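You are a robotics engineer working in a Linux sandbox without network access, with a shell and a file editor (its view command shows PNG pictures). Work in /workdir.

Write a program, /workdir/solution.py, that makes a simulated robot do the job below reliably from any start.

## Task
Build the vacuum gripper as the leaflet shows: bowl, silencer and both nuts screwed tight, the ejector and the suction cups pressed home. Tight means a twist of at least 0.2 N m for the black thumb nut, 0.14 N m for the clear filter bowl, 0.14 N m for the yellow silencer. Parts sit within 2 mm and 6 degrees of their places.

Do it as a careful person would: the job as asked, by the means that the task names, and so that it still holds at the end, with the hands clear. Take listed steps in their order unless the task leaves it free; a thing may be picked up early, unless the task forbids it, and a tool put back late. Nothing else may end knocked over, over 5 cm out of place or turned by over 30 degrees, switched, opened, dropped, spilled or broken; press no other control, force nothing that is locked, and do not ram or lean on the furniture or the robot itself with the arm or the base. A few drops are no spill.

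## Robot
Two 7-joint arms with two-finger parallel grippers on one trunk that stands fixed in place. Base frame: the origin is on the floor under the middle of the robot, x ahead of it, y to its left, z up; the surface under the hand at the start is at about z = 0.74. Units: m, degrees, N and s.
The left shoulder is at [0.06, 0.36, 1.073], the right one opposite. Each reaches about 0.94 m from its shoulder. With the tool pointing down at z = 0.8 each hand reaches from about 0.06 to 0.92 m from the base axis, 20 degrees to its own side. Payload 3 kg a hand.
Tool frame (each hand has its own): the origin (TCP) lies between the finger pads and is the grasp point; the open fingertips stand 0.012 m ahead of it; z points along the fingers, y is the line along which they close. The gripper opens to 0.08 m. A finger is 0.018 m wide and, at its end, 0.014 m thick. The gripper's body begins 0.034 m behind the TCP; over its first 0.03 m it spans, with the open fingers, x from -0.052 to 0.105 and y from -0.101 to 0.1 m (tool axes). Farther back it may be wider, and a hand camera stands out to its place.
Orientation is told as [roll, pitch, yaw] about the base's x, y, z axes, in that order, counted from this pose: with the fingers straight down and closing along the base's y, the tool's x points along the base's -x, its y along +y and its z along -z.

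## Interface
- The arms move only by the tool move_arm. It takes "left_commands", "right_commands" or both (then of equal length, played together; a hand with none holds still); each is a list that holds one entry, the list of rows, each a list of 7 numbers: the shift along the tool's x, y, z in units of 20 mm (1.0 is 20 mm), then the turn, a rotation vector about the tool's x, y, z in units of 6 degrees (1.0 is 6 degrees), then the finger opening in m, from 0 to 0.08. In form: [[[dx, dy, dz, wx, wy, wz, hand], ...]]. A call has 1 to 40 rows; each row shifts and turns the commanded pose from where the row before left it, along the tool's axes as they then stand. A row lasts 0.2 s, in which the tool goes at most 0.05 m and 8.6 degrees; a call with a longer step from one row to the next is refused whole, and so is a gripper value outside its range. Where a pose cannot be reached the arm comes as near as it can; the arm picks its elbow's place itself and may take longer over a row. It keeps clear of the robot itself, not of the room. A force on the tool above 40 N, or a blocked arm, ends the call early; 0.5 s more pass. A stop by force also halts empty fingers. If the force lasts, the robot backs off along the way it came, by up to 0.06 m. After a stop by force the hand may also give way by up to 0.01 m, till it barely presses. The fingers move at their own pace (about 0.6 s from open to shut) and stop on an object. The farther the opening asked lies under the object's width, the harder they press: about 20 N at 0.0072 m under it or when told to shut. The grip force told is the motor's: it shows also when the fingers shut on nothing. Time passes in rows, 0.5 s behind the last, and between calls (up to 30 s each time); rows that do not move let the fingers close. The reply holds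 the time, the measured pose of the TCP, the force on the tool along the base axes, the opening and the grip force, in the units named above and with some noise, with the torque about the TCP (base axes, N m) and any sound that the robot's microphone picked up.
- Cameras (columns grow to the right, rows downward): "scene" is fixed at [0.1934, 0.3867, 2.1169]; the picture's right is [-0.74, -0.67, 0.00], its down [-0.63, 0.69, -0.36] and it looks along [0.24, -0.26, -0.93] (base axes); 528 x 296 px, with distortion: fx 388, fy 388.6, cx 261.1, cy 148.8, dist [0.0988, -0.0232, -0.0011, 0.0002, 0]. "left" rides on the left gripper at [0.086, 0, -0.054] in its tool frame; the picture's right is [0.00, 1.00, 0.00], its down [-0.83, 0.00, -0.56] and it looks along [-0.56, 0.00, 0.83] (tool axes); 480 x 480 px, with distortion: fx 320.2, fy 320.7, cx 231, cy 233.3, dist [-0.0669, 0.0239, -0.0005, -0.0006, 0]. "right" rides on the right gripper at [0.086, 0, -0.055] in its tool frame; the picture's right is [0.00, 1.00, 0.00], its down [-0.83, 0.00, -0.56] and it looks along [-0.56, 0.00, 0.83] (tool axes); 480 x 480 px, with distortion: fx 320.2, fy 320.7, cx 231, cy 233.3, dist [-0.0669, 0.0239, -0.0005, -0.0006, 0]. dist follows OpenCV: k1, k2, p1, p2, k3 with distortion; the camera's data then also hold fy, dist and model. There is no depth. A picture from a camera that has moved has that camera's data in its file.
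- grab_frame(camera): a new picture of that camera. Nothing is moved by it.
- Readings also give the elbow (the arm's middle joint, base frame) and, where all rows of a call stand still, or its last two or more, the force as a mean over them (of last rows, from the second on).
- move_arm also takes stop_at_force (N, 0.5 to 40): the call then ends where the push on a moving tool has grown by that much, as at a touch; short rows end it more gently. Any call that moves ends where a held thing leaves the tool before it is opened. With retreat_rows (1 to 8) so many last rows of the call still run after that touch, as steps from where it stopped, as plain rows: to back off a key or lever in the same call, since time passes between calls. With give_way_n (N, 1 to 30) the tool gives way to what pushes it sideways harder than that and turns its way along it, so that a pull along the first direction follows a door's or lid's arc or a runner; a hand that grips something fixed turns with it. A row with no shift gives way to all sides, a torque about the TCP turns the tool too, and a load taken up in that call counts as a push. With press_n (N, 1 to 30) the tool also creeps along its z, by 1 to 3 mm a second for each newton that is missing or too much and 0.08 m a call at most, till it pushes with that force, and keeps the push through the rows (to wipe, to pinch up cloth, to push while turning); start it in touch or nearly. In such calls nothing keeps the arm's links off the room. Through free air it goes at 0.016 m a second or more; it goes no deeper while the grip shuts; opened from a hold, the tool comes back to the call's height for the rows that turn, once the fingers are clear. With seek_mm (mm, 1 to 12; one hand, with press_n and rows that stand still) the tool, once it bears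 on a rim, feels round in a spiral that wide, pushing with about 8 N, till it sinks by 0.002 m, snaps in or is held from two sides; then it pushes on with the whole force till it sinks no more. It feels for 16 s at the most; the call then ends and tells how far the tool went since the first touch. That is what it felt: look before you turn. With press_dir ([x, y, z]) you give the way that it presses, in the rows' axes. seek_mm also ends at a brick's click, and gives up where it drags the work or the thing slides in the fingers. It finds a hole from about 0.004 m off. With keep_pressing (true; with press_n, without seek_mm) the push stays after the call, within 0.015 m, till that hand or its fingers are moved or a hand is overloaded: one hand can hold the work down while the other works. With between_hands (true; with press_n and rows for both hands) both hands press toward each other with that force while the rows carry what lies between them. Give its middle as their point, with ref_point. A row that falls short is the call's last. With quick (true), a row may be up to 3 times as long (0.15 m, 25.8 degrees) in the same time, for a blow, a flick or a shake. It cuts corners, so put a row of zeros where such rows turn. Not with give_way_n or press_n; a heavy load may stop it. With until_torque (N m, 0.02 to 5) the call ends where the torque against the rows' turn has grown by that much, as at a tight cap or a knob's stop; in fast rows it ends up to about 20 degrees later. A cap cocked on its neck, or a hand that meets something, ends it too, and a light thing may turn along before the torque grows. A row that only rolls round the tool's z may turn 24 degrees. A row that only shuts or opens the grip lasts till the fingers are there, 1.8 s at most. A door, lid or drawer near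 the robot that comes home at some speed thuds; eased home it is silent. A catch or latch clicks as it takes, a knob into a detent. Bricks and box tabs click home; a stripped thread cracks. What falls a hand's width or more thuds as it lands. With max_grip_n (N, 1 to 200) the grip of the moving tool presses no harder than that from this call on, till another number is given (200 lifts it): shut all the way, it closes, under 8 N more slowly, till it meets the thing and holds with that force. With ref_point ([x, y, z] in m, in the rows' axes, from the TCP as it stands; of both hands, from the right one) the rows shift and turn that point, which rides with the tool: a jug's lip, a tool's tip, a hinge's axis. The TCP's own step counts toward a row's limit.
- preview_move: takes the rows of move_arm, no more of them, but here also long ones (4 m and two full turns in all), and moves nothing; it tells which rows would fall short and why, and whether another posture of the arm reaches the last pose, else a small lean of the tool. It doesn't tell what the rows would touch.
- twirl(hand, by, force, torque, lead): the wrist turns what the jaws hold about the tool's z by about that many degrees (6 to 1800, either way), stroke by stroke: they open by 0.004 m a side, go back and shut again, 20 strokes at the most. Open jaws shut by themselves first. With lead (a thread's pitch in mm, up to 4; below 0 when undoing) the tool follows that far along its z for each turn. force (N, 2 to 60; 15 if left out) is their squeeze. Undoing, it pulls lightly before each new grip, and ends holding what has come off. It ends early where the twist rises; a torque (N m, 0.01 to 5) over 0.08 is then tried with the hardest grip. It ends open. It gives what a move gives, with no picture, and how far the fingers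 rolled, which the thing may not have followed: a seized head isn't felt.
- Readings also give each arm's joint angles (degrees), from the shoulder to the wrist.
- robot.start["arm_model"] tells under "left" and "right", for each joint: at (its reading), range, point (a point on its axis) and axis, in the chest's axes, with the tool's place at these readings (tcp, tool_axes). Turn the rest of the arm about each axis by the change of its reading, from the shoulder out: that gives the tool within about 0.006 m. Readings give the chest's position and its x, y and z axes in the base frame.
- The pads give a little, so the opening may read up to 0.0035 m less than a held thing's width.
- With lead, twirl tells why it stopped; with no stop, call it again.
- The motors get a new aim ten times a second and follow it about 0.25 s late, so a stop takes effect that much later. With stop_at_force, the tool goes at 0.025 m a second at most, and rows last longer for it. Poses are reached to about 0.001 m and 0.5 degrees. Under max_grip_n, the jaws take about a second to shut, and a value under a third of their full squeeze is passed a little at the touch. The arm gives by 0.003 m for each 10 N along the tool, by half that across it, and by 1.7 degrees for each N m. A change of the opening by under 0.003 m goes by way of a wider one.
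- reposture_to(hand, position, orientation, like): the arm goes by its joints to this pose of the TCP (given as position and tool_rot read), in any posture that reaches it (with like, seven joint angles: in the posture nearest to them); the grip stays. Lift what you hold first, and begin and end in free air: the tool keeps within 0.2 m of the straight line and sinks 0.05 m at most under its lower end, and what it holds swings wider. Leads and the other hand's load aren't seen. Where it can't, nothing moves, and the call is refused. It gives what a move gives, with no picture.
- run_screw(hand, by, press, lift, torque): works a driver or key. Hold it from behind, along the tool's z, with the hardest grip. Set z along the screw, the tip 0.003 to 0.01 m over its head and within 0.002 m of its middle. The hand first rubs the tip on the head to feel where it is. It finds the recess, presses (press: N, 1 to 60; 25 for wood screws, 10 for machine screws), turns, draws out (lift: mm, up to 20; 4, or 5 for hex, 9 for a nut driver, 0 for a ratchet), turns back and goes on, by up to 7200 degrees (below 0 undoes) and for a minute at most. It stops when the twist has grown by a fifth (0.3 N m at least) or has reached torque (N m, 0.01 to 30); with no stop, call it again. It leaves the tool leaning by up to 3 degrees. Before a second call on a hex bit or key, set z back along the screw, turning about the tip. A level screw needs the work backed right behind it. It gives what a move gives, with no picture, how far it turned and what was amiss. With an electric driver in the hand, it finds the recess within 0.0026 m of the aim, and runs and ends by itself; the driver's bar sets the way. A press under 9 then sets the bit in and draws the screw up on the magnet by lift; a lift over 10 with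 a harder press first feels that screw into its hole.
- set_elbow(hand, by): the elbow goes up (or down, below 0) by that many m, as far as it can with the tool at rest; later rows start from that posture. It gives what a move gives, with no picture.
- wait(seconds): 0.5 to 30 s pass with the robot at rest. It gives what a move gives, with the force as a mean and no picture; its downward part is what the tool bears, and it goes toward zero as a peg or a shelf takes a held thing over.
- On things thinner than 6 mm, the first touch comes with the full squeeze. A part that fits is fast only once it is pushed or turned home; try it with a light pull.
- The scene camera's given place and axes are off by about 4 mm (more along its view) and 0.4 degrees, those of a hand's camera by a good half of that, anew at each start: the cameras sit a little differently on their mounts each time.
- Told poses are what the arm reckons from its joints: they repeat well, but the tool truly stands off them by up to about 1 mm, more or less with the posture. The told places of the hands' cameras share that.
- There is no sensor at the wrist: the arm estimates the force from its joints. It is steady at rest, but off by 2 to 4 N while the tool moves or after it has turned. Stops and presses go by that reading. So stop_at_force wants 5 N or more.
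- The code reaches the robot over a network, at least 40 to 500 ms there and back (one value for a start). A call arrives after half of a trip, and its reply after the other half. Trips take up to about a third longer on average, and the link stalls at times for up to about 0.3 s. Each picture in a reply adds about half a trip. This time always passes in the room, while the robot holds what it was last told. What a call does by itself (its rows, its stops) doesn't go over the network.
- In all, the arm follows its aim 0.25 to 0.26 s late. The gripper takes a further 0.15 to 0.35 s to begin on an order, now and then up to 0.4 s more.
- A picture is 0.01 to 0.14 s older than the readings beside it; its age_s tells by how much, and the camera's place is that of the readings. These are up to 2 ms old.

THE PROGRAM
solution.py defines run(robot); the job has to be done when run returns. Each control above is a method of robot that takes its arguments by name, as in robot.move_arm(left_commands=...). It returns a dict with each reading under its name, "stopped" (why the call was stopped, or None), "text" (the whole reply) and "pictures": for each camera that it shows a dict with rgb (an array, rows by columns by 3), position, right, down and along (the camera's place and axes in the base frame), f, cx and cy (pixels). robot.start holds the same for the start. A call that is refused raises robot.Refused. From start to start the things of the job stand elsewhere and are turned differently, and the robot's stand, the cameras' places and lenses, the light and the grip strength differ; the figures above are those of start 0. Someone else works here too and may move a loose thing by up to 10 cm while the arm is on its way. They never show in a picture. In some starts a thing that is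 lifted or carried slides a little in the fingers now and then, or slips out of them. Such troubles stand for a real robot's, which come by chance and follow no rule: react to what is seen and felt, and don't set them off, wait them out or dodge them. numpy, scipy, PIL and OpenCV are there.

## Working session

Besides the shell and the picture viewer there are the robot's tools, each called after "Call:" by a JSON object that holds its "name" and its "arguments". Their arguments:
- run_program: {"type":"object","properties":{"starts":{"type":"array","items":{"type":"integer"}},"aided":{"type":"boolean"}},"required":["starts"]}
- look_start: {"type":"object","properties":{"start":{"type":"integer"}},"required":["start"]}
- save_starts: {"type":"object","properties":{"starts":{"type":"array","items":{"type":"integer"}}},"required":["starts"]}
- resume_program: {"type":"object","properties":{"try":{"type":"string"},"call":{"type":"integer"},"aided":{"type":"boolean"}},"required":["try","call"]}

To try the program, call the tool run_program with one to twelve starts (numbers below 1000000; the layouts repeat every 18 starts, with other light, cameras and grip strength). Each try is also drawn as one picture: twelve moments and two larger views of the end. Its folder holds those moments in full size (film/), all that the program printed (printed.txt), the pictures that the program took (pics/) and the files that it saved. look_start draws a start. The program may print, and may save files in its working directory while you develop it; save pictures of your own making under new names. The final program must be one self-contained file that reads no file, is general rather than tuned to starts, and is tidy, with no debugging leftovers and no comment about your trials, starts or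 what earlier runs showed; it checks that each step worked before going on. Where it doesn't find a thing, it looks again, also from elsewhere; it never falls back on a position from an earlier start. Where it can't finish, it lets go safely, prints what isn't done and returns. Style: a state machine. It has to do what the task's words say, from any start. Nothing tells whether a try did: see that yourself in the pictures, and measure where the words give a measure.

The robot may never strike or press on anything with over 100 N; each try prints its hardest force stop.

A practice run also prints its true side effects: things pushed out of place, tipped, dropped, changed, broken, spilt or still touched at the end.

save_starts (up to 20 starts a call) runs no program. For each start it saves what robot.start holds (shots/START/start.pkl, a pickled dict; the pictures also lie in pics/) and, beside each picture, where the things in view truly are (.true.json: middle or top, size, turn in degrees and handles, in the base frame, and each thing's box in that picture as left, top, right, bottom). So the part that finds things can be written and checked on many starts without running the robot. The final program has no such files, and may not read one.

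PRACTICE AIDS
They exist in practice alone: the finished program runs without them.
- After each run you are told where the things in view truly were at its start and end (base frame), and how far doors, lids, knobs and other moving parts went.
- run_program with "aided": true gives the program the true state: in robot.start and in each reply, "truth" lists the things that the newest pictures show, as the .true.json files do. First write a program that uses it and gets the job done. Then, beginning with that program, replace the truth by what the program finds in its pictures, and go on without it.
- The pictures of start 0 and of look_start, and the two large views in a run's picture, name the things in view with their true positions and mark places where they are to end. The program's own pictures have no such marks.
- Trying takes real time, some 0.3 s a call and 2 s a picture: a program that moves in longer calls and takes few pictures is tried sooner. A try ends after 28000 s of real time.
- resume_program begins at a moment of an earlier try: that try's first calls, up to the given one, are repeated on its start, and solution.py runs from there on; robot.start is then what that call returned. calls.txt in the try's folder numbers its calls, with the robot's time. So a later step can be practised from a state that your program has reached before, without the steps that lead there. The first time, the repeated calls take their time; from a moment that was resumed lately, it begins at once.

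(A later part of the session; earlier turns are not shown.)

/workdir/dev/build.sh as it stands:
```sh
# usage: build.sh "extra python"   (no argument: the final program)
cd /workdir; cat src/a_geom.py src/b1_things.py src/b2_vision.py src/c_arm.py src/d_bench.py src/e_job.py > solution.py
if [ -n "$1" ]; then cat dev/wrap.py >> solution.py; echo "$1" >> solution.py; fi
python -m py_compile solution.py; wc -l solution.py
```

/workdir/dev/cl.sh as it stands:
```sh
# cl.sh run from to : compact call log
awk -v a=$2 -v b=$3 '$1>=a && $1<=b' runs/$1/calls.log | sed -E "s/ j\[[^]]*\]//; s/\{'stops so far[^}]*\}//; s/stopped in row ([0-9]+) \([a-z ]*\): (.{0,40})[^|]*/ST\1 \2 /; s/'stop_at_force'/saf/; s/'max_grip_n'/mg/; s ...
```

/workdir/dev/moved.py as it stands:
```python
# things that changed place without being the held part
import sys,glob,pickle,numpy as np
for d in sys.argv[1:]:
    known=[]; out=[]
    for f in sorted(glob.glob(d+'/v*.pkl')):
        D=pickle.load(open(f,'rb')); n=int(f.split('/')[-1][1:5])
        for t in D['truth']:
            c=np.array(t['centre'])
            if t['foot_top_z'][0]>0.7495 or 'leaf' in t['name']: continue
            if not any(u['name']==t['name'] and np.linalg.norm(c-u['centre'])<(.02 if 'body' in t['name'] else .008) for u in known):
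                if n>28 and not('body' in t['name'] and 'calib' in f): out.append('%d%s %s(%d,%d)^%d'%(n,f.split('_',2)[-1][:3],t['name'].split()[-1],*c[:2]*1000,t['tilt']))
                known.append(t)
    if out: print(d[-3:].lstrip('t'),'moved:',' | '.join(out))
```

Call:
{"name": "run_program", "arguments": {"starts": [70,71,72,73,74,75,76,77,78,79,80,81], "aided": true}}

```text
start 70: the program ran to its end; ended at 715 s after 404 calls; force stops 0; side effects: none; picture: runs/024_start70/film.png
truly, at the start (base frame, m): silver gripper body middle [0.673, 0.263, 0.766], turned -4.0 degrees; red cross bar middle [0.653, -0.027, 0.753], turned -176.0 degrees; red cross bar middle [0.443, -0.027, 0.753], turned -158.0 degrees; white filter element middle [0.639, -0.376, 0.764], turned 86.0 degrees; black thumb nut middle [0.51, 0.165, 0.748], turned -161.0 degrees; black thumb nut middle [0.384, 0.258, 0.748], turned -107.0 degrees; blue suction cup middle [0.564, -0.268, 0.752], turned -6.0 degrees; blue suction cup middle [0.596, -0.056, 0.752], turned -158.0 degrees; blue suction cup middle [0.455, -0.213, 0.752], turned 41.0 degrees; blue suction cup middle [0.648, -0.142, 0.752], turned -51.0 degrees; red ejector cartridge middle [0.537, -0.026, 0.764], turned 159.0 degrees; clear filter bowl middle [0.754, -0.132, 0.758], turned 178.0 degrees; yellow silencer middle [0.685, -0.318, 0.763], turned 130.0 degrees; black cartridge stand middle [0.555, -0.16, 0.749], turned -90.0 degrees; leaflet middle [0.894, -0.019, 0.873], turned -91.0 degrees
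truly, at the end (base frame, m): silver gripper body middle [0.343, 0.041, 0.766], turned -95.0 degrees; red cross bar middle [0.335, -0.035, 0.783], turned -95.0 degrees; red cross bar middle [0.349, 0.117, 0.783], turned 84.0 degrees; white filter element middle [0.345, 0.065, 0.776], turned 139.0 degrees; black thumb nut middle [0.336, -0.035, 0.794], turned 146.0 degrees; black thumb nut middle [0.349, 0.117, 0.794], turned -126.0 degrees; blue suction cup middle [0.406, 0.111, 0.799], turned 123.0 degrees; blue suction cup middle [0.277, -0.03, 0.8], turned 178.0 degrees; blue suction cup middle [0.291, 0.122, 0.8], turned -13.0 degrees; blue suction cup middle [0.393, -0.039, 0.8], turned 17.0 degrees; clear filter bowl middle [0.345, 0.065, 0.793], turned -94.0 degrees; yellow silencer middle [0.34, 0.017, 0.798], turned -176.0 degrees; black cartridge stand middle [0.555, -0.16, 0.749], turned -90.0 degrees

start 71: the program ran to its end; ended at 689 s after 352 calls; force stops 0; side effects: none; picture: runs/024_start71/film.png
truly, at the start (base frame, m): silver gripper body middle [0.587, 0.108, 0.766], turned -98.0 degrees; red cross bar middle [0.53, 0.472, 0.753], turned 82.0 degrees; red cross bar middle [0.694, 0.313, 0.753], turned -172.0 degrees; white filter element middle [0.46, 0.12, 0.764], turned 71.0 degrees; black thumb nut middle [0.383, 0.402, 0.748], turned 174.0 degrees; black thumb nut middle [0.57, 0.388, 0.748], turned 55.0 degrees; blue suction cup middle [0.464, -0.053, 0.752], turned -58.0 degrees; blue suction cup middle [0.417, 0.116, 0.752], turned -10.0 degrees; blue suction cup middle [0.669, -0.284, 0.752], turned -86.0 degrees; blue suction cup middle [0.526, -0.335, 0.752], turned 108.0 degrees; red ejector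 cartridge middle [0.698, 0.067, 0.764], turned 69.0 degrees; clear filter bowl middle [0.685, 0.197, 0.758], turned 126.0 degrees; yellow silencer middle [0.656, -0.132, 0.763], turned 27.0 degrees; black cartridge stand middle [0.555, -0.06, 0.749], turned -90.0 degrees; leaflet middle [0.899, 0.112, 0.873], turned -91.0 degrees
truly, at the end (base frame, m): silver gripper body middle [0.545, 0.082, 0.766], turned -91.0 degrees; red cross bar middle [0.546, 0.158, 0.783], turned 89.0 degrees; red cross bar middle [0.544, 0.006, 0.783], turned 90.0 degrees; white filter element middle [0.545, 0.106, 0.776], turned 26.0 degrees; black thumb nut middle [0.546, 0.158, 0.794], turned 145.0 degrees; black thumb nut middle [0.545, 0.006, 0.794], turned 57.0 degrees; blue suction cup middle [0.604, 0.157, 0.799], turned 91.0 degrees; blue suction cup middle [0.488, 0.159, 0.799], turned 18.0 degrees; blue suction cup middle [0.602, 0.006, 0.8], turned -7.0 degrees; blue suction cup middle [0.486, 0.006, 0.8], turned 122.0 degrees; clear filter bowl middle [0.545, 0.106, 0.793], turned 111.0 degrees; yellow silencer middle [0.545, 0.058, 0.798], turned 56.0 degrees

start 72: the program ran to its end; ended at 812 s after 423 calls; force stops 0; side effects: none; picture: runs/024_start72/film.png
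truly, at the start (base frame, m): silver gripper body middle [0.589, 0.185, 0.766], turned -89.0 degrees; red cross bar middle [0.542, 0.331, 0.753], turned 78.0 degrees; red cross bar middle [0.679, 0.443, 0.753], turned -176.0 degrees; white filter element middle [0.485, 0.147, 0.764], turned 67.0 degrees; black thumb nut middle [0.606, 0.461, 0.748], turned 112.0 degrees; black thumb nut middle [0.354, 0.236, 0.748], turned -39.0 degrees; blue suction cup middle [0.508, -0.289, 0.752], turned 179.0 degrees; blue suction cup middle [0.696, 0.26, 0.752], turned -85.0 degrees; blue suction cup middle [0.747, -0.082, 0.752], turned 41.0 degrees; blue suction cup middle [0.557, -0.127, 0.752], turned -106.0 degrees; red ejector cartridge middle [0.463, -0.108, 0.764], turned 88.0 degrees; clear filter bowl middle [0.503, -0.104, 0.758], turned -110.0 degrees; yellow silencer middle [0.69, -0.124, 0.763], turned -147.0 degrees; black cartridge stand middle [0.555, -0.01, 0.749], turned -90.0 degrees
truly, at the end (base frame, m): silver gripper body middle [0.395, 0.066, 0.766], turned -92.0 degrees; red cross bar middle [0.397, 0.142, 0.783], turned -92.0 degrees; red cross bar middle [0.392, -0.009, 0.783], turned 88.0 degrees; white filter element middle [0.396, 0.09, 0.776], turned 50.0 degrees; black thumb nut middle [0.393, -0.009, 0.794], turned -10.0 degrees; black thumb nut middle [0.398, 0.142, 0.794], turned -41.0 degrees; blue suction cup middle [0.339, 0.145, 0.8], turned 134.0 degrees; blue suction cup middle [0.334, -0.008, 0.8], turned -28.0 degrees; blue suction cup middle [0.45, -0.011, 0.8], turned 103.0 degrees; blue suction cup middle [0.455, 0.14, 0.8], turned 11.0 degrees; clear filter bowl middle [0.396, 0.09, 0.793], turned -37.0 degrees; yellow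 silencer middle [0.394, 0.042, 0.798], turned -118.0 degrees

start 73: the program ran to its end; ended at 666 s after 349 calls; force stops 0; side effects: none; picture: runs/024_start73/film.png
truly, at the start (base frame, m): silver gripper body middle [0.635, 0.129, 0.766], turned 3.0 degrees; red cross bar middle [0.756, 0.227, 0.753], turned -93.0 degrees; red cross bar middle [0.513, 0.394, 0.753], turned 74.0 degrees; white filter element middle [0.786, 0.084, 0.764], turned 85.0 degrees; black thumb nut middle [0.775, 0.286, 0.748], turned 32.0 degrees; black thumb nut middle [0.734, 0.4, 0.748], turned -91.0 degrees; blue suction cup middle [0.489, 0.114, 0.752], turned 147.0 degrees; blue suction cup middle [0.784, 0.013, 0.752], turned 123.0 degrees; blue suction cup middle [0.494, 0.018, 0.752], turned 107.0 degrees; blue suction cup middle [0.581, -0.165, 0.752], turned -161.0 degrees; red ejector cartridge middle [0.648, 0.011, 0.764], turned 79.0 degrees; clear filter bowl middle [0.411, -0.013, 0.758], turned 45.0 degrees; yellow silencer middle [0.495, -0.178, 0.763], turned -173.0 degrees; black cartridge stand middle [0.605, -0.06, 0.749], turned -90.0 degrees
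truly, at the end (base frame, m): silver gripper body middle [0.336, 0.041, 0.766], turned -94.0 degrees; red cross bar middle [0.33, -0.035, 0.783], turned 86.0 degrees; red cross bar middle [0.34, 0.117, 0.783], turned -93.0 degrees; white filter element middle [0.337, 0.065, 0.776], turned 51.0 degrees; black thumb nut middle [0.331, -0.035, 0.794], turned -62.0 degrees; black thumb nut middle [0.341, 0.117, 0.794], turned -139.0 degrees; blue suction cup middle [0.398, 0.113, 0.8], turned 79.0 degrees; blue suction cup middle [0.388, -0.038, 0.8], turned -17.0 degrees; blue suction cup middle [0.283, 0.12, 0.8], turned 136.0 degrees; blue suction cup middle [0.272, -0.031, 0.8], turned -165.0 degrees; clear filter bowl middle [0.337, 0.065, 0.793], turned 56.0 degrees; yellow silencer middle [0.334, 0.017, 0.798], turned -146.0 degrees

start 74: the program ran to its end; ended at 909 s after 488 calls; force stops 0; side effects: none; picture: runs/024_start74/film.png
truly, at the start (base frame, m): silver gripper body middle [0.619, 0.185, 0.766], turned 105.0 degrees; red cross bar middle [0.677, 0.388, 0.753], turned -82.0 degrees; red cross bar middle [0.506, 0.446, 0.753], turned 122.0 degrees; white filter element middle [0.505, 0.139, 0.764], turned -74.0 degrees; black thumb nut middle [0.727, 0.19, 0.748], turned -55.0 degrees; black thumb nut middle [0.615, 0.511, 0.748], turned -97.0 degrees; blue suction cup middle [0.72, -0.208, 0.752], turned -73.0 degrees; blue suction cup middle [0.622, -0.19, 0.752], turned -36.0 degrees; blue suction cup middle [0.798, -0.163, 0.752], turned 96.0 degrees; blue suction cup middle [0.427, -0.032, 0.752], turned -62.0 degrees; red ejector cartridge middle [0.574, 0.018, 0.764], turned -170.0 degrees; clear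 filter bowl middle [0.425, -0.154, 0.758], turned 134.0 degrees; yellow silencer middle [0.692, -0.015, 0.763], turned -98.0 degrees; black cartridge stand middle [0.555, -0.06, 0.749], turned -90.0 degrees; leaflet middle [0.884, 0.109, 0.873], turned -83.0 degrees
truly, at the end (base frame, m): silver gripper body middle [0.417, 0.107, 0.766], turned 86.0 degrees; red cross bar middle [0.423, 0.182, 0.783], turned -94.0 degrees; red cross bar middle [0.413, 0.031, 0.783], turned 86.0 degrees; black thumb nut middle [0.422, 0.182, 0.794], turned -121.0 degrees; black thumb nut middle [0.412, 0.031, 0.794], turned -117.0 degrees; blue suction cup middle [0.365, 0.186, 0.8], turned -48.0 degrees; blue suction cup middle [0.355, 0.034, 0.8], turned -46.0 degrees; blue suction cup middle [0.48, 0.179, 0.8], turned -112.0 degrees; blue suction cup middle [0.471, 0.027, 0.8], turned -64.0 degrees; clear filter bowl middle [0.416, 0.083, 0.793], turned 145.0 degrees; yellow silencer middle [0.419, 0.131, 0.798], turned -71.0 degrees

start 75: the program ran to its end; ended at 761 s after 380 calls; force stops 0; side effects: none; picture: runs/024_start75/film.png
truly, at the start (base frame, m): silver gripper body middle [0.573, 0.159, 0.766], turned -97.0 degrees; red cross bar middle [0.706, 0.228, 0.753], turned -146.0 degrees; red cross bar middle [0.591, 0.394, 0.753], turned -142.0 degrees; white filter element middle [0.476, -0.023, 0.764], turned -41.0 degrees; black thumb nut middle [0.349, 0.302, 0.748], turned 142.0 degrees; black thumb nut middle [0.608, 0.034, 0.748], turned -89.0 degrees; blue suction cup middle [0.433, 0.239, 0.752], turned 12.0 degrees; blue suction cup middle [0.648, -0.053, 0.752], turned 82.0 degrees; blue suction cup middle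 [0.49, 0.027, 0.752], turned 99.0 degrees; blue suction cup middle [0.514, -0.195, 0.752], turned 47.0 degrees; red ejector cartridge middle [0.579, -0.307, 0.764], turned -128.0 degrees; clear filter bowl middle [0.357, -0.116, 0.758], turned -19.0 degrees; yellow silencer middle [0.721, 0.113, 0.763], turned 172.0 degrees; black cartridge stand middle [0.555, -0.06, 0.749], turned -90.0 degrees; leaflet middle [0.892, 0.191, 0.873], turned -93.0 degrees
truly, at the end (base frame, m): silver gripper body middle [0.383, 0.013, 0.766], turned -91.0 degrees; red cross bar middle [0.382, -0.063, 0.783], turned -91.0 degrees; red cross bar middle [0.383, 0.089, 0.783], turned 90.0 degrees; white filter element middle [0.383, 0.037, 0.776], turned -41.0 degrees; black thumb nut middle [0.384, 0.089, 0.794], turned 111.0 degrees; black thumb nut middle [0.382, -0.063, 0.794], turned -151.0 degrees; blue suction cup middle [0.441, 0.089, 0.8], turned -31.0 degrees; blue suction cup middle [0.44, -0.064, 0.8], turned 172.0 degrees; blue suction cup middle [0.325, 0.089, 0.8], turned -135.0 degrees; blue suction cup middle [0.324, -0.062, 0.8], turned 44.0 degrees; clear filter bowl middle [0.383, 0.037, 0.793], turned -51.0 degrees; yellow silencer middle [0.383, -0.011, 0.798], turned 142.0 degrees

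start 76: the program ran to its end; ended at 677 s after 355 calls; force stops 0; side effects: none; picture: runs/024_start76/film.png
truly, at the start (base frame, m): silver gripper body middle [0.412, 0.127, 0.766], turned 117.0 degrees; red cross bar middle [0.589, 0.103, 0.753], turned -85.0 degrees; red cross bar middle [0.675, 0.46, 0.753], turned -114.0 degrees; white filter element middle [0.74, 0.007, 0.764], turned 48.0 degrees; black thumb nut middle [0.593, 0.215, 0.748], turned 107.0 degrees; black thumb nut middle [0.765, 0.153, 0.748], turned 15.0 degrees; blue suction cup middle [0.584, 0.037, 0.752], turned 138.0 degrees; blue suction cup middle [0.736, -0.154, 0.752], turned 1.0 degrees; blue suction cup middle [0.505, -0.278, 0.752], turned -53.0 degrees; blue suction cup middle [0.636, 0.031, 0.752], turned -94.0 degrees; red ejector cartridge middle [0.676, -0.016, 0.764], turned -138.0 degrees; clear filter bowl middle [0.633, 0.28, 0.758], turned -126.0 degrees; yellow silencer middle [0.595, -0.194, 0.763], turned -57.0 degrees; black cartridge stand middle [0.555, -0.06, 0.749], turned -90.0 degrees; leaflet middle [0.908, 0.146, 0.873], turned -92.0 degrees
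truly, at the end (base frame, m): silver gripper body middle [0.43, 0.073, 0.766], turned 88.0 degrees; red cross bar middle [0.428, -0.003, 0.783], turned -92.0 degrees; red cross bar middle [0.433, 0.149, 0.783], turned -92.0 degrees; white filter element middle [0.43, 0.049, 0.776], turned 16.0 degrees; black thumb nut middle [0.428, -0.003, 0.794], turned 135.0 degrees; black thumb nut middle [0.433, 0.149, 0.794], turned -32.0 degrees; blue suction cup middle [0.486, -0.005, 0.8], turned 2.0 degrees; blue suction cup middle [0.375, 0.151, 0.8], turned -48.0 degrees; blue suction cup middle [0.371, -0.001, 0.8], turned -57.0 degrees; blue suction cup middle [0.491, 0.147, 0.8], turned -141.0 degrees; clear filter bowl middle [0.429, 0.049, 0.793], turned -139.0 degrees; yellow silencer middle [0.431, 0.097, 0.798], turned -29.0 degrees

start 77: the program ran to its end; ended at 721 s after 353 calls; force stops 0; side effects: none; picture: runs/024_start77/film.png
truly, at the start (base frame, m): silver gripper body middle [0.825, 0.224, 0.766], turned -136.0 degrees; red cross bar middle [0.613, 0.342, 0.753], turned -52.0 degrees; red cross bar middle [0.673, 0.162, 0.753], turned -9.0 degrees; white filter element middle [0.653, -0.169, 0.764], turned -18.0 degrees; black thumb nut middle [0.779, 0.455, 0.748], turned -117.0 degrees; black thumb nut middle [0.732, 0.406, 0.748], turned -99.0 degrees; blue suction cup middle [0.616, -0.053, 0.752], turned -147.0 degrees; blue suction cup middle [0.74, -0.185, 0.752], turned 107.0 degrees; blue suction cup middle [0.575, -0.133, 0.752], turned 11.0 degrees; blue suction cup middle [0.783, -0.257, 0.752], turned -154.0 degrees; red ejector cartridge middle [0.894, -0.266, 0.764], turned -91.0 degrees;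 clear filter bowl middle [0.731, -0.026, 0.758], turned -92.0 degrees; yellow silencer middle [0.819, -0.004, 0.763], turned 27.0 degrees; black cartridge stand middle [0.705, -0.11, 0.749], turned -90.0 degrees
truly, at the end (base frame, m): silver gripper body middle [0.503, 0.068, 0.766], turned -89.0 degrees; red cross bar middle [0.505, -0.008, 0.783], turned -89.0 degrees; red cross bar middle [0.501, 0.144, 0.783], turned -88.0 degrees; white filter element middle [0.503, 0.092, 0.776], turned 12.0 degrees; black thumb nut middle [0.505, -0.008, 0.794], turned -118.0 degrees; black thumb nut middle [0.501, 0.144, 0.794], turned -127.0 degrees; blue suction cup middle [0.443, 0.142, 0.8], turned 125.0 degrees; blue suction cup middle [0.447, -0.009, 0.8], turned 110.0 degrees; blue suction cup middle [0.558, 0.146, 0.8], turned 122.0 degrees; blue suction cup middle [0.563, -0.006, 0.799], turned -92.0 degrees; clear filter bowl middle [0.503, 0.092, 0.793], turned -77.0 degrees; yellow silencer middle [0.504, 0.044, 0.798], turned 74.0 degrees

start 78: the program ran to its end; ended at 658 s after 384 calls; force stops 0; side effects: none; picture: runs/024_start78/film.png
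truly, at the start (base frame, m): silver gripper body middle [0.608, 0.142, 0.766], turned 91.0 degrees; red cross bar middle [0.549, 0.342, 0.753], turned -74.0 degrees; red cross bar middle [0.697, 0.38, 0.753], turned 33.0 degrees; white filter element middle [0.514, -0.194, 0.764], turned -9.0 degrees; black thumb nut middle [0.48, 0.446, 0.748], turned 178.0 degrees; black thumb nut middle [0.69, 0.145, 0.748], turned -26.0 degrees; blue suction cup middle [0.611, -0.238, 0.752], turned -162.0 degrees; blue suction cup middle [0.699, -0.003, 0.752], turned -120.0 degrees; blue suction cup middle [0.466, 0.103, 0.752], turned 162.0 degrees; blue suction cup middle [0.437, -0.007, 0.752], turned -157.0 degrees; red ejector cartridge middle [0.734, 0.252, 0.764], turned 115.0 degrees; clear filter bowl middle [0.651, -0.137, 0.758], turned -150.0 degrees; yellow silencer middle [0.688, -0.267, 0.763], turned 119.0 degrees; black cartridge stand middle [0.555, -0.06, 0.749], turned -90.0 degrees; leaflet middle [0.884, 0.033, 0.873], turned -85.0 degrees
truly, at the end (base frame, m): silver gripper body middle [0.336, 0.038, 0.766], turned 85.0 degrees; red cross bar middle [0.344, 0.114, 0.783], turned -95.0 degrees; red cross bar middle [0.33, -0.037, 0.783], turned 85.0 degrees; white filter element middle [0.334, 0.014, 0.776], turned 31.0 degrees; black thumb nut middle [0.33, -0.037, 0.794], turned 23.0 degrees; black thumb nut middle [0.343, 0.114, 0.794], turned -61.0 degrees; blue suction cup middle [0.402, 0.109, 0.799], turned -30.0 degrees; blue suction cup middle [0.286, 0.119, 0.8], turned 175.0 degrees; blue suction cup middle [0.273, -0.032, 0.8], turned -156.0 degrees; blue suction cup middle [0.388, -0.042, 0.8], turned 155.0 degrees; clear filter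 bowl middle [0.334, 0.015, 0.793], turned -110.0 degrees; yellow silencer middle [0.338, 0.062, 0.798], turned 158.0 degrees

start 79: the program ran to its end; ended at 676 s after 361 calls; force stops 0; side effects: none; picture: runs/024_start79/film.png
truly, at the start (base frame, m): silver gripper body middle [0.635, 0.188, 0.766], turned -98.0 degrees; red cross bar middle [0.449, 0.382, 0.753], turned -101.0 degrees; red cross bar middle [0.745, 0.447, 0.753], turned 39.0 degrees; white filter element middle [0.535, 0.302, 0.764], turned 48.0 degrees; black thumb nut middle [0.618, 0.399, 0.748], turned 54.0 degrees; black thumb nut middle [0.552, 0.444, 0.748], turned -167.0 degrees; blue suction cup middle [0.525, 0.161, 0.752], turned -47.0 degrees; blue suction cup middle [0.813, 0.155, 0.752], turned -160.0 degrees; blue suction cup middle [0.799, -0.031, 0.752], turned 91.0 degrees; blue suction cup middle [0.628, -0.069, 0.752], turned -92.0 degrees; red ejector cartridge middle [0.716, 0.323, 0.764], turned 28.0 degrees; clear filter bowl middle [0.502, 0.258, 0.758], turned -44.0 degrees; yellow silencer middle [0.789, 0.213, 0.763], turned 73.0 degrees; black cartridge stand middle [0.605, -0.01, 0.749], turned -90.0 degrees
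truly, at the end (base frame, m): silver gripper body middle [0.449, 0.02, 0.766], turned -89.0 degrees; red cross bar middle [0.447, 0.096, 0.783], turned 91.0 degrees; red cross bar middle [0.45, -0.056, 0.783], turned -88.0 degrees; white filter element middle [0.449, 0.044, 0.776], turned 6.0 degrees; black thumb nut middle [0.451, -0.056, 0.794], turned -33.0 degrees; black thumb nut middle [0.447, 0.096, 0.794], turned 150.0 degrees; blue suction cup middle [0.389, 0.094, 0.8], turned -27.0 degrees; blue suction cup middle [0.392, -0.058, 0.799], turned -145.0 degrees; blue suction cup middle [0.508, -0.055, 0.8], turned 167.0 degrees; blue suction cup middle [0.505, 0.097, 0.799], turned -135.0 degrees; clear filter bowl middle [0.449, 0.044, 0.793], turned -74.0 degrees; yellow silencer middle [0.45, -0.004, 0.798], turned 31.0 degrees

start 80: the program ran to its end; ended at 646 s after 361 calls; force stops 0; side effects: none; picture: runs/024_start80/film.png
truly, at the start (base frame, m): silver gripper body middle [0.735, 0.154, 0.766], turned 78.0 degrees; red cross bar middle [0.661, 0.354, 0.753], turned -176.0 degrees; red cross bar middle [0.472, 0.341, 0.753], turned 177.0 degrees; white filter element middle [0.797, -0.075, 0.764], turned -170.0 degrees; black thumb nut middle [0.777, 0.492, 0.748], turned -29.0 degrees; black thumb nut middle [0.527, 0.444, 0.748], turned -28.0 degrees; blue suction cup middle [0.453, -0.259, 0.752], turned 98.0 degrees; blue suction cup middle [0.404, 0.016, 0.752], turned 67.0 degrees; blue suction cup middle [0.851, -0.058, 0.752], turned 49.0 degrees; blue suction cup middle [0.658, -0.095, 0.752], turned 20.0 degrees; red ejector cartridge middle [0.623, 0.124, 0.764], turned 28.0 degrees; clear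 filter bowl middle [0.57, 0.182, 0.758], turned -149.0 degrees; yellow silencer middle [0.619, 0.068, 0.763], turned 110.0 degrees; black cartridge stand middle [0.605, -0.01, 0.749], turned -90.0 degrees; leaflet middle [0.934, 0.22, 0.873], turned -84.0 degrees
truly, at the end (base frame, m): silver gripper body middle [0.468, 0.151, 0.766], turned 90.0 degrees; red cross bar middle [0.469, 0.227, 0.783], turned -91.0 degrees; red cross bar middle [0.468, 0.075, 0.783], turned -90.0 degrees; white filter element middle [0.468, 0.127, 0.776], turned -142.0 degrees; black thumb nut middle [0.469, 0.227, 0.794], turned -75.0 degrees; black thumb nut middle [0.468, 0.075, 0.794], turned -43.0 degrees; blue suction cup middle [0.415, 0.076, 0.804], turned 89.0 degrees; blue suction cup middle [0.526, 0.075, 0.8], turned 146.0 degrees; blue suction cup middle [0.411, 0.228, 0.799], turned 32.0 degrees; blue suction cup middle [0.527, 0.226, 0.8], turned 137.0 degrees; clear filter bowl middle [0.468, 0.127, 0.793], turned -134.0 degrees; yellow silencer middle [0.468, 0.175, 0.798], turned 109.0 degrees

start 81: the program ran to its end; ended at 795 s after 390 calls; force stops 0; side effects: none; picture: runs/024_start81/film.png
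truly, at the start (base frame, m): silver gripper body middle [0.599, 0.138, 0.766], turned -117.0 degrees; red cross bar middle [0.517, 0.448, 0.753], turned 45.0 degrees; red cross bar middle [0.77, 0.407, 0.753], turned -12.0 degrees; white filter element middle [0.755, 0.055, 0.764], turned 168.0 degrees; black thumb nut middle [0.635, 0.469, 0.748], turned -17.0 degrees; black thumb nut middle [0.661, 0.302, 0.748], turned -72.0 degrees; blue suction cup middle [0.435, -0.227, 0.752], turned -32.0 degrees; blue suction cup middle [0.377, -0.081, 0.752], turned -76.0 degrees; blue suction cup middle [0.58, -0.188, 0.752], turned -52.0 degrees; blue suction cup middle [0.658, -0.041, 0.752], turned 24.0 degrees; clear filter bowl middle [0.721, 0.236, 0.758], turned -25.0 degrees; yellow silencer middle [0.742, -0.209, 0.763], turned 143.0 degrees; black cartridge stand middle [0.555, -0.06, 0.749], turned -90.0 degrees; leaflet middle [0.892, 0.052, 0.873], turned -88.0 degrees
truly, at the end (base frame, m): silver gripper body middle [0.543, 0.091, 0.766], turned -92.0 degrees; red cross bar middle [0.544, 0.167, 0.783], turned 88.0 degrees; red cross bar middle [0.539, 0.015, 0.783], turned -92.0 degrees; white filter element middle [0.544, 0.115, 0.776], turned 107.0 degrees; black thumb nut middle [0.545, 0.167, 0.794], turned -63.0 degrees; black thumb nut middle [0.54, 0.015, 0.794], turned -57.0 degrees; blue suction cup middle [0.602, 0.165, 0.8], turned 85.0 degrees; blue suction cup middle [0.481, 0.017, 0.799], turned -108.0 degrees; blue suction cup middle [0.597, 0.013, 0.8], turned 11.0 degrees; blue suction cup middle [0.487, 0.168, 0.8], turned 39.0 degrees; clear filter bowl middle [0.543, 0.115, 0.793], turned -41.0 degrees; yellow silencer middle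 [0.542, 0.067, 0.798], turned -175.0 degrees
```

```bash
cd /workdir; python dev/ev.py runs/024*; python dev/moved.py runs/024* | cut -c1-200
```

```text
70 w5 | 178 bar aim: cross bar touched too early | 392 r The vacuum gripper is built.
    slides 179 w20 [-1  1 -2]^4
71 w3 | 340 r The vacuum gripper is built.
72 w5 | 151 bar fetch: cross bar is not where it was | 215 bar aim: 8 (left): held thing left tool | 411 r The vacuum gripper is built.
73 w3 | 337 l The vacuum gripper is built.
74 w6 | 180 bar aim: 18 (left): held thing left tool | 335 cup fetch: suction cup is not in fingers | 410 cup UP^69 | 410 cup stand_up: 16 (right): held thing left tool | 451 cup UP^0 | 476 r The vacuum gripper is built.
    slides 159 w19 [ 0  0 -3]^4
75 w3 | 72 bowl fetch: filter bowl is not where it was | 368 r The vacuum gripper is built.
76 w4 | 343 r The vacuum gripper is built.
77 w5 | 341 r The vacuum gripper is built.
78 w1 | 198 nut aim: 15 (left): held thing left tool | 372 r The vacuum gripper is built.
    slides 177 w20 [ 0  0 -3]^4
79 w9 | 276 cup wig 51,50,50 | 334 cup wig 50,50,50 | 349 r The vacuum gripper is built.
80 w7 | 349 r The vacuum gripper is built.
81 w3 | 125 sile fetch: silencer is not where it was | 378 r The vacuum gripper is built.
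72 moved: 155fet bar(546,382)^0
74 moved: 187sur bar(456,222)^0 | 351sur cup(622,-210)^69 | 419sur cup(615,-150)^69 | 460fet cup(420,-119)^0
75 moved: 76fet bowl(304,-61)^0
78 moved: 205sur nut(447,331)^0
81 moved: 129fet silencer(817,-221)^0
```

```bash
cd /workdir; grep -n "cup" runs/024_start80/printed.txt | cut -c1-170 | tail -32; 
```

```text
77: 236  452.4 check      cup      l foot 46.4 w12.3 cpu0.1 
78:        spot cup L0.90 z-0.2 err [0.3 0. ] 0
79: 242  466.8 fetch      cup      r foot 46.4 w25.7 cpu0.4 | part-tcp[ 0.7  1.5 -4.5] foot 0 yaw 67 tilt 1 body[470. 152.] 91
81: 250  474.4 aim        cup      r foot 60 w25.7 cpu0.2 | part-tcp[-0.4  1.  -3.9] foot 60 yaw 144 tilt 1 body[470. 152.] 91
82: 254  477.3 insert     cup      r foot 44.2 w25.7 cpu0.0 | part-tcp[-0.8  1.2 -3.7] foot 44 yaw 144 tilt 1 body[468. 152.] 90
83: 255  482.7 press      cup      r foot 44.2 w25.7 cpu0.0 | part-tcp[-0.4  1.3 -4.4] foot 41 yaw 144 tilt 1 body[468. 152.] 90
84: 261  487.1 release    cup      r foot 44.2 w36.7 cpu0.0 | part-tcp[ -2.9   0.2 -44.7] foot 48 yaw 146 tilt 0 body[468. 152.] 90
86: 264  496.7 check      cup      r foot 43.0 w13.8 cpu0.2 
87:        spot cup L0.90 z-0.2 err [0.3 0. ] 0
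88: 270  511.7 fetch      cup      r foot 43.0 w25.3 cpu0.4 | part-tcp[ 0.2  0.8 -2.4] foot 1 yaw 98 tilt 3 body[468. 152.] 90
90: 278  519.9 aim        cup      r foot 60 w25.3 cpu0.2 | part-tcp[-0.7  0.1 -2.5] foot 60 yaw 98 tilt 3 body[468. 152.] 90
91: 282  522.8 insert     cup      r foot 47.8 w25.3 cpu0.0 | part-tcp[ 0.1  0.4 -2.2] foot 49 yaw 98 tilt 3 body[468. 152.] 90
92: 283  529.8 press      cup      r foot 47.8 w25.2 cpu0.0 | part-tcp[-0.5  0.2 -1.5] foot 46 yaw 98 tilt 8 body[468. 152.] 90
93: 291  533.4 release    cup      r foot 47.8 w37.2 cpu0.0 | part-tcp[  1.2   1.1 -41.1] foot 48 yaw 90 tilt 17 body[468. 152.] 90
95: 294  542.3 check      cup      r foot 50.6 w14.2 cpu0.2 
96:        spot cup L0.84 z-0.3 err [ 0.  -0.4] 0
97: 300  557.8 fetch      cup      r foot 50.6 w25.4 cpu0.3 | part-tcp[ 0.5  3.7 -1.8] foot 0 yaw 19 tilt 2 body[468. 152.] 90
99: 308  566.6 aim        cup      r foot 60 w25.4 cpu0.1 | part-tcp[-3.1 -0.4 -1.3] foot 57 yaw 139 tilt 2 body[468. 152.] 90
101: 312  573.5 insert     cup      r foot 46.8 w25.4 cpu0.0 | part-tcp[-2.8 -0.9 -1.6] foot 47 yaw 139 tilt 2 body[468. 152.] 90
102: 315  578.7 press      cup      r foot 46.8 w25.4 cpu0.0 | part-tcp[-3.4 -0.9 -1.7] foot 41 yaw 139 tilt 2 body[467. 151.] 90
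103: 321  582.6 release    cup      r foot 46.8 w37.4 cpu0.0 | part-tcp[ -5.6  -0.3 -44.2] foot 48 yaw 139 tilt 0 body[467. 151.] 90
105: 324  591.7 check      cup      r foot 43.2 w14.4 cpu0.2 
106:        spot cup L0.92 z-0.1 err [-0.2 -0.1] 0
107: 330  609.3 fetch      cup      r foot 43.2 w27.4 cpu0.3 | part-tcp[ 1.5  2.1 -2.9] foot -1 yaw 48 tilt 4 body[467. 151.] 90
109: 338  618.1 aim        cup      r foot 60 w27.3 cpu0.1 | part-tcp[ 2.2  1.5 -2.4] foot 60 yaw 33 tilt 3 body[467. 151.] 90
110: 342  621.0 insert     cup      r foot 43.1 w25.4 cpu0.0 | part-tcp[ 2.8  0.6 -1. ] foot 43 yaw 33 tilt 5 body[468. 151.] 90
111: 343  623.6 press      cup      r foot 43.1 w25.3 cpu0.0 | part-tcp[ 2.4  0.3 -1. ] foot 40 yaw 33 tilt 5 body[468. 151.] 90
112: 346  627.3 release    cup      r foot 43.1 w37.3 cpu0.0 | part-tcp[  5.2   0.6 -45.1] foot 47 yaw 33 tilt 0 body[468. 151.] 90
```

```bash
cd /workdir; cat dev/ins.py; python dev/ins.py cup runs/024* | cut -c1-220
```

```text
# per insertion: compact trace of foot heights (true), tilt, wiggles, press forces
import sys,re
kind=sys.argv[1]
for d in sys.argv[2:]:
    P=[l.split() for l in open(d+'/printed.txt') if re.match(r' *\d+ +[\d.]+ \w+',l)]
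    C={int(l.split()[0]):l for l in open(d+'/calls.log')}
    for i,w in enumerate(P):
        if w[2]=='insert' and w[3]==kind and P[i-1][2]=='aim':
            end=int(P[i+2][0] if P[i+1][2]=='press' else P[i+1][0]); out=[]
            for n in range(int(w[0])+2,end+1):
                l=C[n]; m=re.search(r'at\[(.*?)\].*F\[(.*?)\].*part-tcp\[(.*?)\] foot (\S+) yaw \S+ tilt (\d+)',l)
                if not m: continue
                z=float(m[1].split()[2]); 
                out.append(('p%.0fN:'%float(m[2].split(',')[2]) if ' press ' in l else 'w' if 'stop_at' not in l else '')+'%.0f/%s'%(z,m[4])+('^'+m[5] if int(m[5])>1 else '')+('!' if 'stopped in' in l else '')+('*' if 'snap' in l else ''))
            print(d[-2:],w[0],w[4],' '.join(out))
70 301 r p2N:60/43 p3N:59/42 p6N:58/42 p10N:58/41 p13N:57/40 p1N:58/42
70 329 r p3N:61/45^2 p1N:60/43^2 p5N:59/43^2 p7N:58/41^2 p9N:57/41^2 p1N:59/42^2
70 357 r p2N:58/43 p4N:58/42 p9N:57/41 p16N:57/41 p3N:58/42
70 384 r p1N:61/46 p2N:59/44 p4N:58/43 p0N:59/44
71 250 l p8N:60/44^3 p10N:58/42^5 p9N:56/39^8 p4N:56/39^8
71 276 r p2N:63/46 p4N:61/45 p6N:60/43^2* p5N:58/41^6 p2N:58/41^7
71 303 r p2N:62/44^3 p4N:60/43^3 p7N:60/42^3 p9N:59/41^3 p11N:58/41^3 p-1N:59/42^3
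71 331 r p1N:61/45 p4N:60/43 p6N:59/42 p7N:58/42 p0N:58/42
72 319 r p2N:59/43 p3N:58/42 p5N:58/42 p8N:57/41 p1N:58/42
72 346 r p2N:60/45^3 p2N:58/43^3 p4N:57/41^3 p0N:58/42^3
72 372 l p1N:59/43^2 p4N:58/42^2 p8N:57/41^2 p3N:57/41^2
72 398 r w64/48 61/45 p5N:59/43 p6N:58/42 p10N:58/42 p11N:58/41 p15N:57/41 p16N:57/40 p3N:58/41
73 248 l p2N:59/43 p5N:58/42 p13N:57/41 p2N:57/41
73 274 l p2N:58/42 p5N:57/41 p9N:57/41 p14N:56/40^2 p3N:56/41^2
73 301 r p0N:61/45^3 p1N:60/43^3 p1N:58/42^3 p4N:57/41^3 p2N:57/41^3
73 328 l p4N:59/42 p8N:57/41 p10N:57/41 p15N:56/40^3 p4N:57/40^3
74 292 r p2N:60/44 p4N:59/43 p8N:58/42 p11N:57/42 p5N:57/42
74 319 r p4N:60/44 p5N:59/43 p10N:58/42 p12N:57/41 p14N:56/40 p4N:58/42
74 387 r p2N:59/44 p5N:58/42 p7N:57/42 p10N:57/41 p3N:57/42
74 468 r p3N:60/44 p3N:58/43 p6N:58/42 p2N:58/42
75 278 l p1N:60/45^3 p2N:58/43^3 p3N:56/42^3 p6N:56/41^3 p2N:56/41^3
75 305 l p6N:62/45^6 p5N:60/44^6 p9N:59/43^6 p12N:58/42^6 p4N:58/42^6
75 332 r p2N:63/47 p1N:61/44 p4N:60/43 p6N:59/43 p9N:58/42 p13N:57/41 p3N:58/42
75 361 r p7N:56/42^2 p7N:56/42 p6N:55/41^2
76 254 l p2N:61/44 p4N:60/44 p8N:59/43 p9N:58/42 p1N:59/42
76 281 r p6N:59/43 p8N:58/42 p10N:58/41 p13N:57/41 p16N:57/40 p4N:58/41
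76 309 l p2N:59/44 p6N:58/43 p9N:57/42 p3N:57/42
76 335 r p3N:58/44 p5N:58/43 p9N:57/42 p4N:56/42
77 251 r p5N:59/43^2 p5N:58/43^2 p7N:58/42^2 p9N:57/41^2 p3N:57/41^2
77 278 r p2N:64/48 p0N:62/45 p-0N:61/44 p3N:60/43 p4N:59/43 p6N:59/42 p-3N:61/44
77 307 r p1N:59/43 p2N:58/42 p5N:57/41 p9N:57/41 p0N:58/42
77 334 r p5N:60/43^4* p8N:59/43^4 p4N:59/43^4
78 282 r p6N:60/44 p9N:59/43 p10N:58/42 p11N:57/41 p3N:58/41
78 309 l p2N:59/43^4 p4N:58/42^4 p6N:58/41^4 p0N:58/42^4
78 335 r p7N:60/44^2* p8N:58/42^4 p4N:58/42^5
78 360 r p3N:64/48 p4N:64/48 p4N:61/45 p6N:60/43 p6N:59/43 p11N:58/42 p14N:57/41 p2N:58/42
79 249 l p3N:58/42 p7N:58/42 p10N:57/41 p15N:56/41 p5N:57/41
79 276 l w65/49^3 65/49^3! w64/49^3 65/49^3! w63/47^3 59/43^3 p4N:58/42^4* p7N:58/42^4 p4N:58/42^5
79 307 l p9N:58/42 p11N:57/41 p15N:57/40^2 p17N:56/39^4 p10N:56/39^4
79 334 r w67/48^8 66/48^8! w66/48^8 66/48^8! w65/47^8 61/43^8 p4N:60/41^8 p6N:59/41^8 p10N:58/40^8 p12N:57/39^8 p2N:57/39^8
80 254 r p6N:60/44 p7N:59/43 p11N:58/42 p13N:58/41 p15N:57/41 p5N:57/41
80 282 r p3N:64/49^3 p8N:64/49^3 p10N:63/48^3 p14N:63/48^3 p16N:62/47^3 p19N:62/46^4 p21N:60/45^7 p3N:62/46^8
80 312 r w63/49^2 62/47^2 p3N:59/45^2 p4N:58/43^2 p8N:57/42^2 p9N:56/42^2 p11N:55/41^2 p2N:56/41^2
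80 342 r p1N:57/42^5 p2N:55/40^5 p1N:55/40^5
81 285 l p3N:63/48^2 p6N:62/47^2 p3N:58/43^2 p5N:57/42^2 p7N:57/41^2 p2N:56/42^2
81 313 r p2N:61/44 p3N:60/43 p4N:59/42 p7N:58/42 p9N:58/41 p2N:59/42^2
81 341 r p8N:62/45 p12N:61/45^2 p13N:61/44^3 p10N:59/42^5 p10N:55/38^9 p4N:55/38^9
81 369 r p4N:60/44 p5N:59/42 p8N:58/42 p11N:58/41 p5N:58/42
```

```bash
cd /workdir; sh dev/cl.sh 024_start80 274 298 210; sh dev/build.sh "SCREW=True; SKIP=False; FINAL=False"
```

```text
275 506.5 fetch r n3 at[ 454.5 -260. 47.5] rot[0.0, 0.1, 59.6] F[-0.6, 0.8, -0.3] Tz-0.05 w43.7 g0 | [ -1.5 1. -35.5] foot 0 yaw 98 tilt 0 body[468. 152.] 90
276 508.6 fetch r n7 {saf: 8} at[ 455. -259.6 21.7] rot[0.0, 0.1, 59.5] F[0.4, -0.7, 0.9] Tz-0.04 w43.7 g0 | [-2. 0.6 -9.7] foot 0 yaw 98 tilt 0 body[468. 152.] 90
277 509.9 fetch r n3 {saf: 8} at[ 454. -260.2 16.3] rot[0.0, 0.1, 59.5] F[0.7, -0.6, -1.1] Tz-0.03 w43.7 g0 | [-1. 1.2 -4.3] foot 0 yaw 98 tilt 0 body[468. 152.] 90
278 511.7 fetch r n1 {mg: 30} at[ 454.8 -259.8 16.4] rot[0.0, 0.1, 59.5] F[-0.2, -0.8, -1.0] Tz-0.04 w25.3 g25 | [ 0.2 0.8 -2.4] foot 1 yaw 98 tilt 3 body[468. 152.] 90
279 516.7 aim r n22 at[413.6 75.6 107.3] rot[-0.1, 0.3, 59.9] F[1.1, -1.2, -2.0] Tz-0.04 w25.3 g25 | [-0.6 0.4 -2.3] foot 92 yaw 98 tilt 3 body[468. 152.] 90
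281 518.2 aim r n2 at[413.1 75.4 85.9] rot[-0.1, 0.3, 59.8] F[2.0, -0.3, -0.2] Tz0.12 w25.3 g25 | [-0.1 0.6 -1.9] foot 71 yaw 98 tilt 3 body[468. 152.] 90
282 519.9 aim r n4 {saf: 8} at[412.7 75.9 75.5] rot[-0.1, 0.3, 59.9] F[-1.8, -0.1, -0.6] Tz-0.04 w25.3 g25 | [-0.7 0.1 -2.5] foot 60 yaw 98 tilt 3 body[468. 152.] 90
283 522.8 insert r n11 {saf: 8} at[412.9 75.6 64.2] rot[-0.1, 0.3, 59.9] F[1.7, 0.3, 0.4] Tz0.03 w25.3 g25 ST11 changed by as much | [ 0.1 0.4 -2.2] foot 49 yaw 98 tilt 3 body[468. 152.] 90
284 523.7 press r n1 at[412.8 75.8 64. ] rot[-0.1, 0.3, 59.9] F[0.4, -0.5, 3.3] Tz0.04 w25.3 g24 | [ 0.2 0.2 -2. ] foot 49 yaw 98 tilt 3 body[468. 152.] 90
285 524.6 press r n1 at[412.8 75.7 63.8] rot[-0.1, -0.1, 59.9] F[0.4, 1.3, 7.5] Tz0.08 w25.3 g25 | [-0.8 0.3 -1.8] foot 49 yaw 98 tilt 3 body[468. 152.] 90
286 525.4 press r n1 at[412.6 75.6 63.4] rot[-0.1, -0.1, 59.9] F[-0.2, 0.0, 9.7] Tz0.08 w25.3 g25 | [-0.6 0.4 -2.4] foot 48 yaw 98 tilt 3 body[468. 152.] 90
287 526.3 press r n1 at[412.5 75.5 62.7] rot[0.0, -0.1, 60.0] F[-0.9, -0.9, 13.7] Tz0.05 w25.3 g25 | [-0.5 0.5 -1.7] foot 48 yaw 98 tilt 3 body[468. 152.] 90
288 527.2 press r n1 at[412.3 75.5 62.2] rot[-0.1, -0.2, 59.9] F[-0.1, 0.3, 15.8] Tz0.03 w25.3 g25 | [-0.3 0.5 -2.2] foot 47 yaw 98 tilt 3 body[468. 152.] 90
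289 528.0 press r n1 at[412.1 75.7 61.8] rot[0.0, -0.3, 60.0] F[-0.6, 0.6, 18.9] Tz0.04 w25.3 g25 | [-0.1 0.3 -1.8] foot 46 yaw 98 tilt 4 body[468. 152.] 90
290 528.9 press r n1 at[412.4 76.1 60.5] rot[0.0, -0.4, 59.9] F[1.1, 0.4, 20.9] Tz0.06 w25.3 g25 | [-0.4 -0.1 -1.5] foot 45 yaw 98 tilt 7 body[468. 152.] 90
291 529.8 press r n1 at[412.5 75.8 62.5] rot[0.0, 0.1, 60.0] F[-0.4, -0.1, 3.3] Tz0.04 w25.2 g25 | [-0.5 0.2 -1.5] foot 46 yaw 98 tilt 8 body[468. 152.] 90
292 530.7 release r n1 at[412.7 75.6 63.5] rot[-0.1, 0.1, 59.9] F[1.6, 0.4, 1.0] Tz0.09 w25.2 g25 | [-0.7 0.4 -1.5] foot 47 yaw 98 tilt 8 body[468. 152.] 90
293 532.0 release r n1 {mg: 200} at[413. 74.9 62.3] rot[-0.1, 0.1, 59.9] F[0.0, 1.2, -0.9] Tz0.07 w37.2 g0 | [2. 1.1 1.7] foot 47 yaw 90 tilt 23 body[468. 152.] 90
294 533.4 release r n4 at[412.8 74.9 105.1] rot[-0.1, 0.1, 59.9] F[0.7, 0.4, -1.9] Tz0.1 w37.2 g0 | [ 1.2 1.1 -41.1] foot 48 yaw 90 tilt 17 body[468. 152.] 90
295 536.3 check r n11 at[413.4 75.8 114.7] rot[-0.1, 0.1, 75.0] F[0.3, 0.5, -0.7] Tz0.07 w37.2 g0 | [ 0.6 0.2 -50.7] foot 48 yaw 90 tilt 17 body[468. 152.] 90
297 538.0 check r n1 {mg: 200} at[413.5 75.8 114.8] rot[-0.1, 0.1, 75.0] F[0.3, 0.2, -0.7] Tz0.09 w14.2 g0 | [ 0.5 0.2 -50.8] foot 48 yaw 90 tilt 17 body[468. 152.] 90
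298 539.1 check r n2 at[414.3 76.5 96.5] rot[-0.1, 0.1, 75.0] F[0.3, -0.4, -0.3] Tz0.14 w14.2 g0 | [ -0.3 -0.5 -32.5] foot 48 yaw 90 tilt 17 body[468. 152.] 90
1478 solution.py
```

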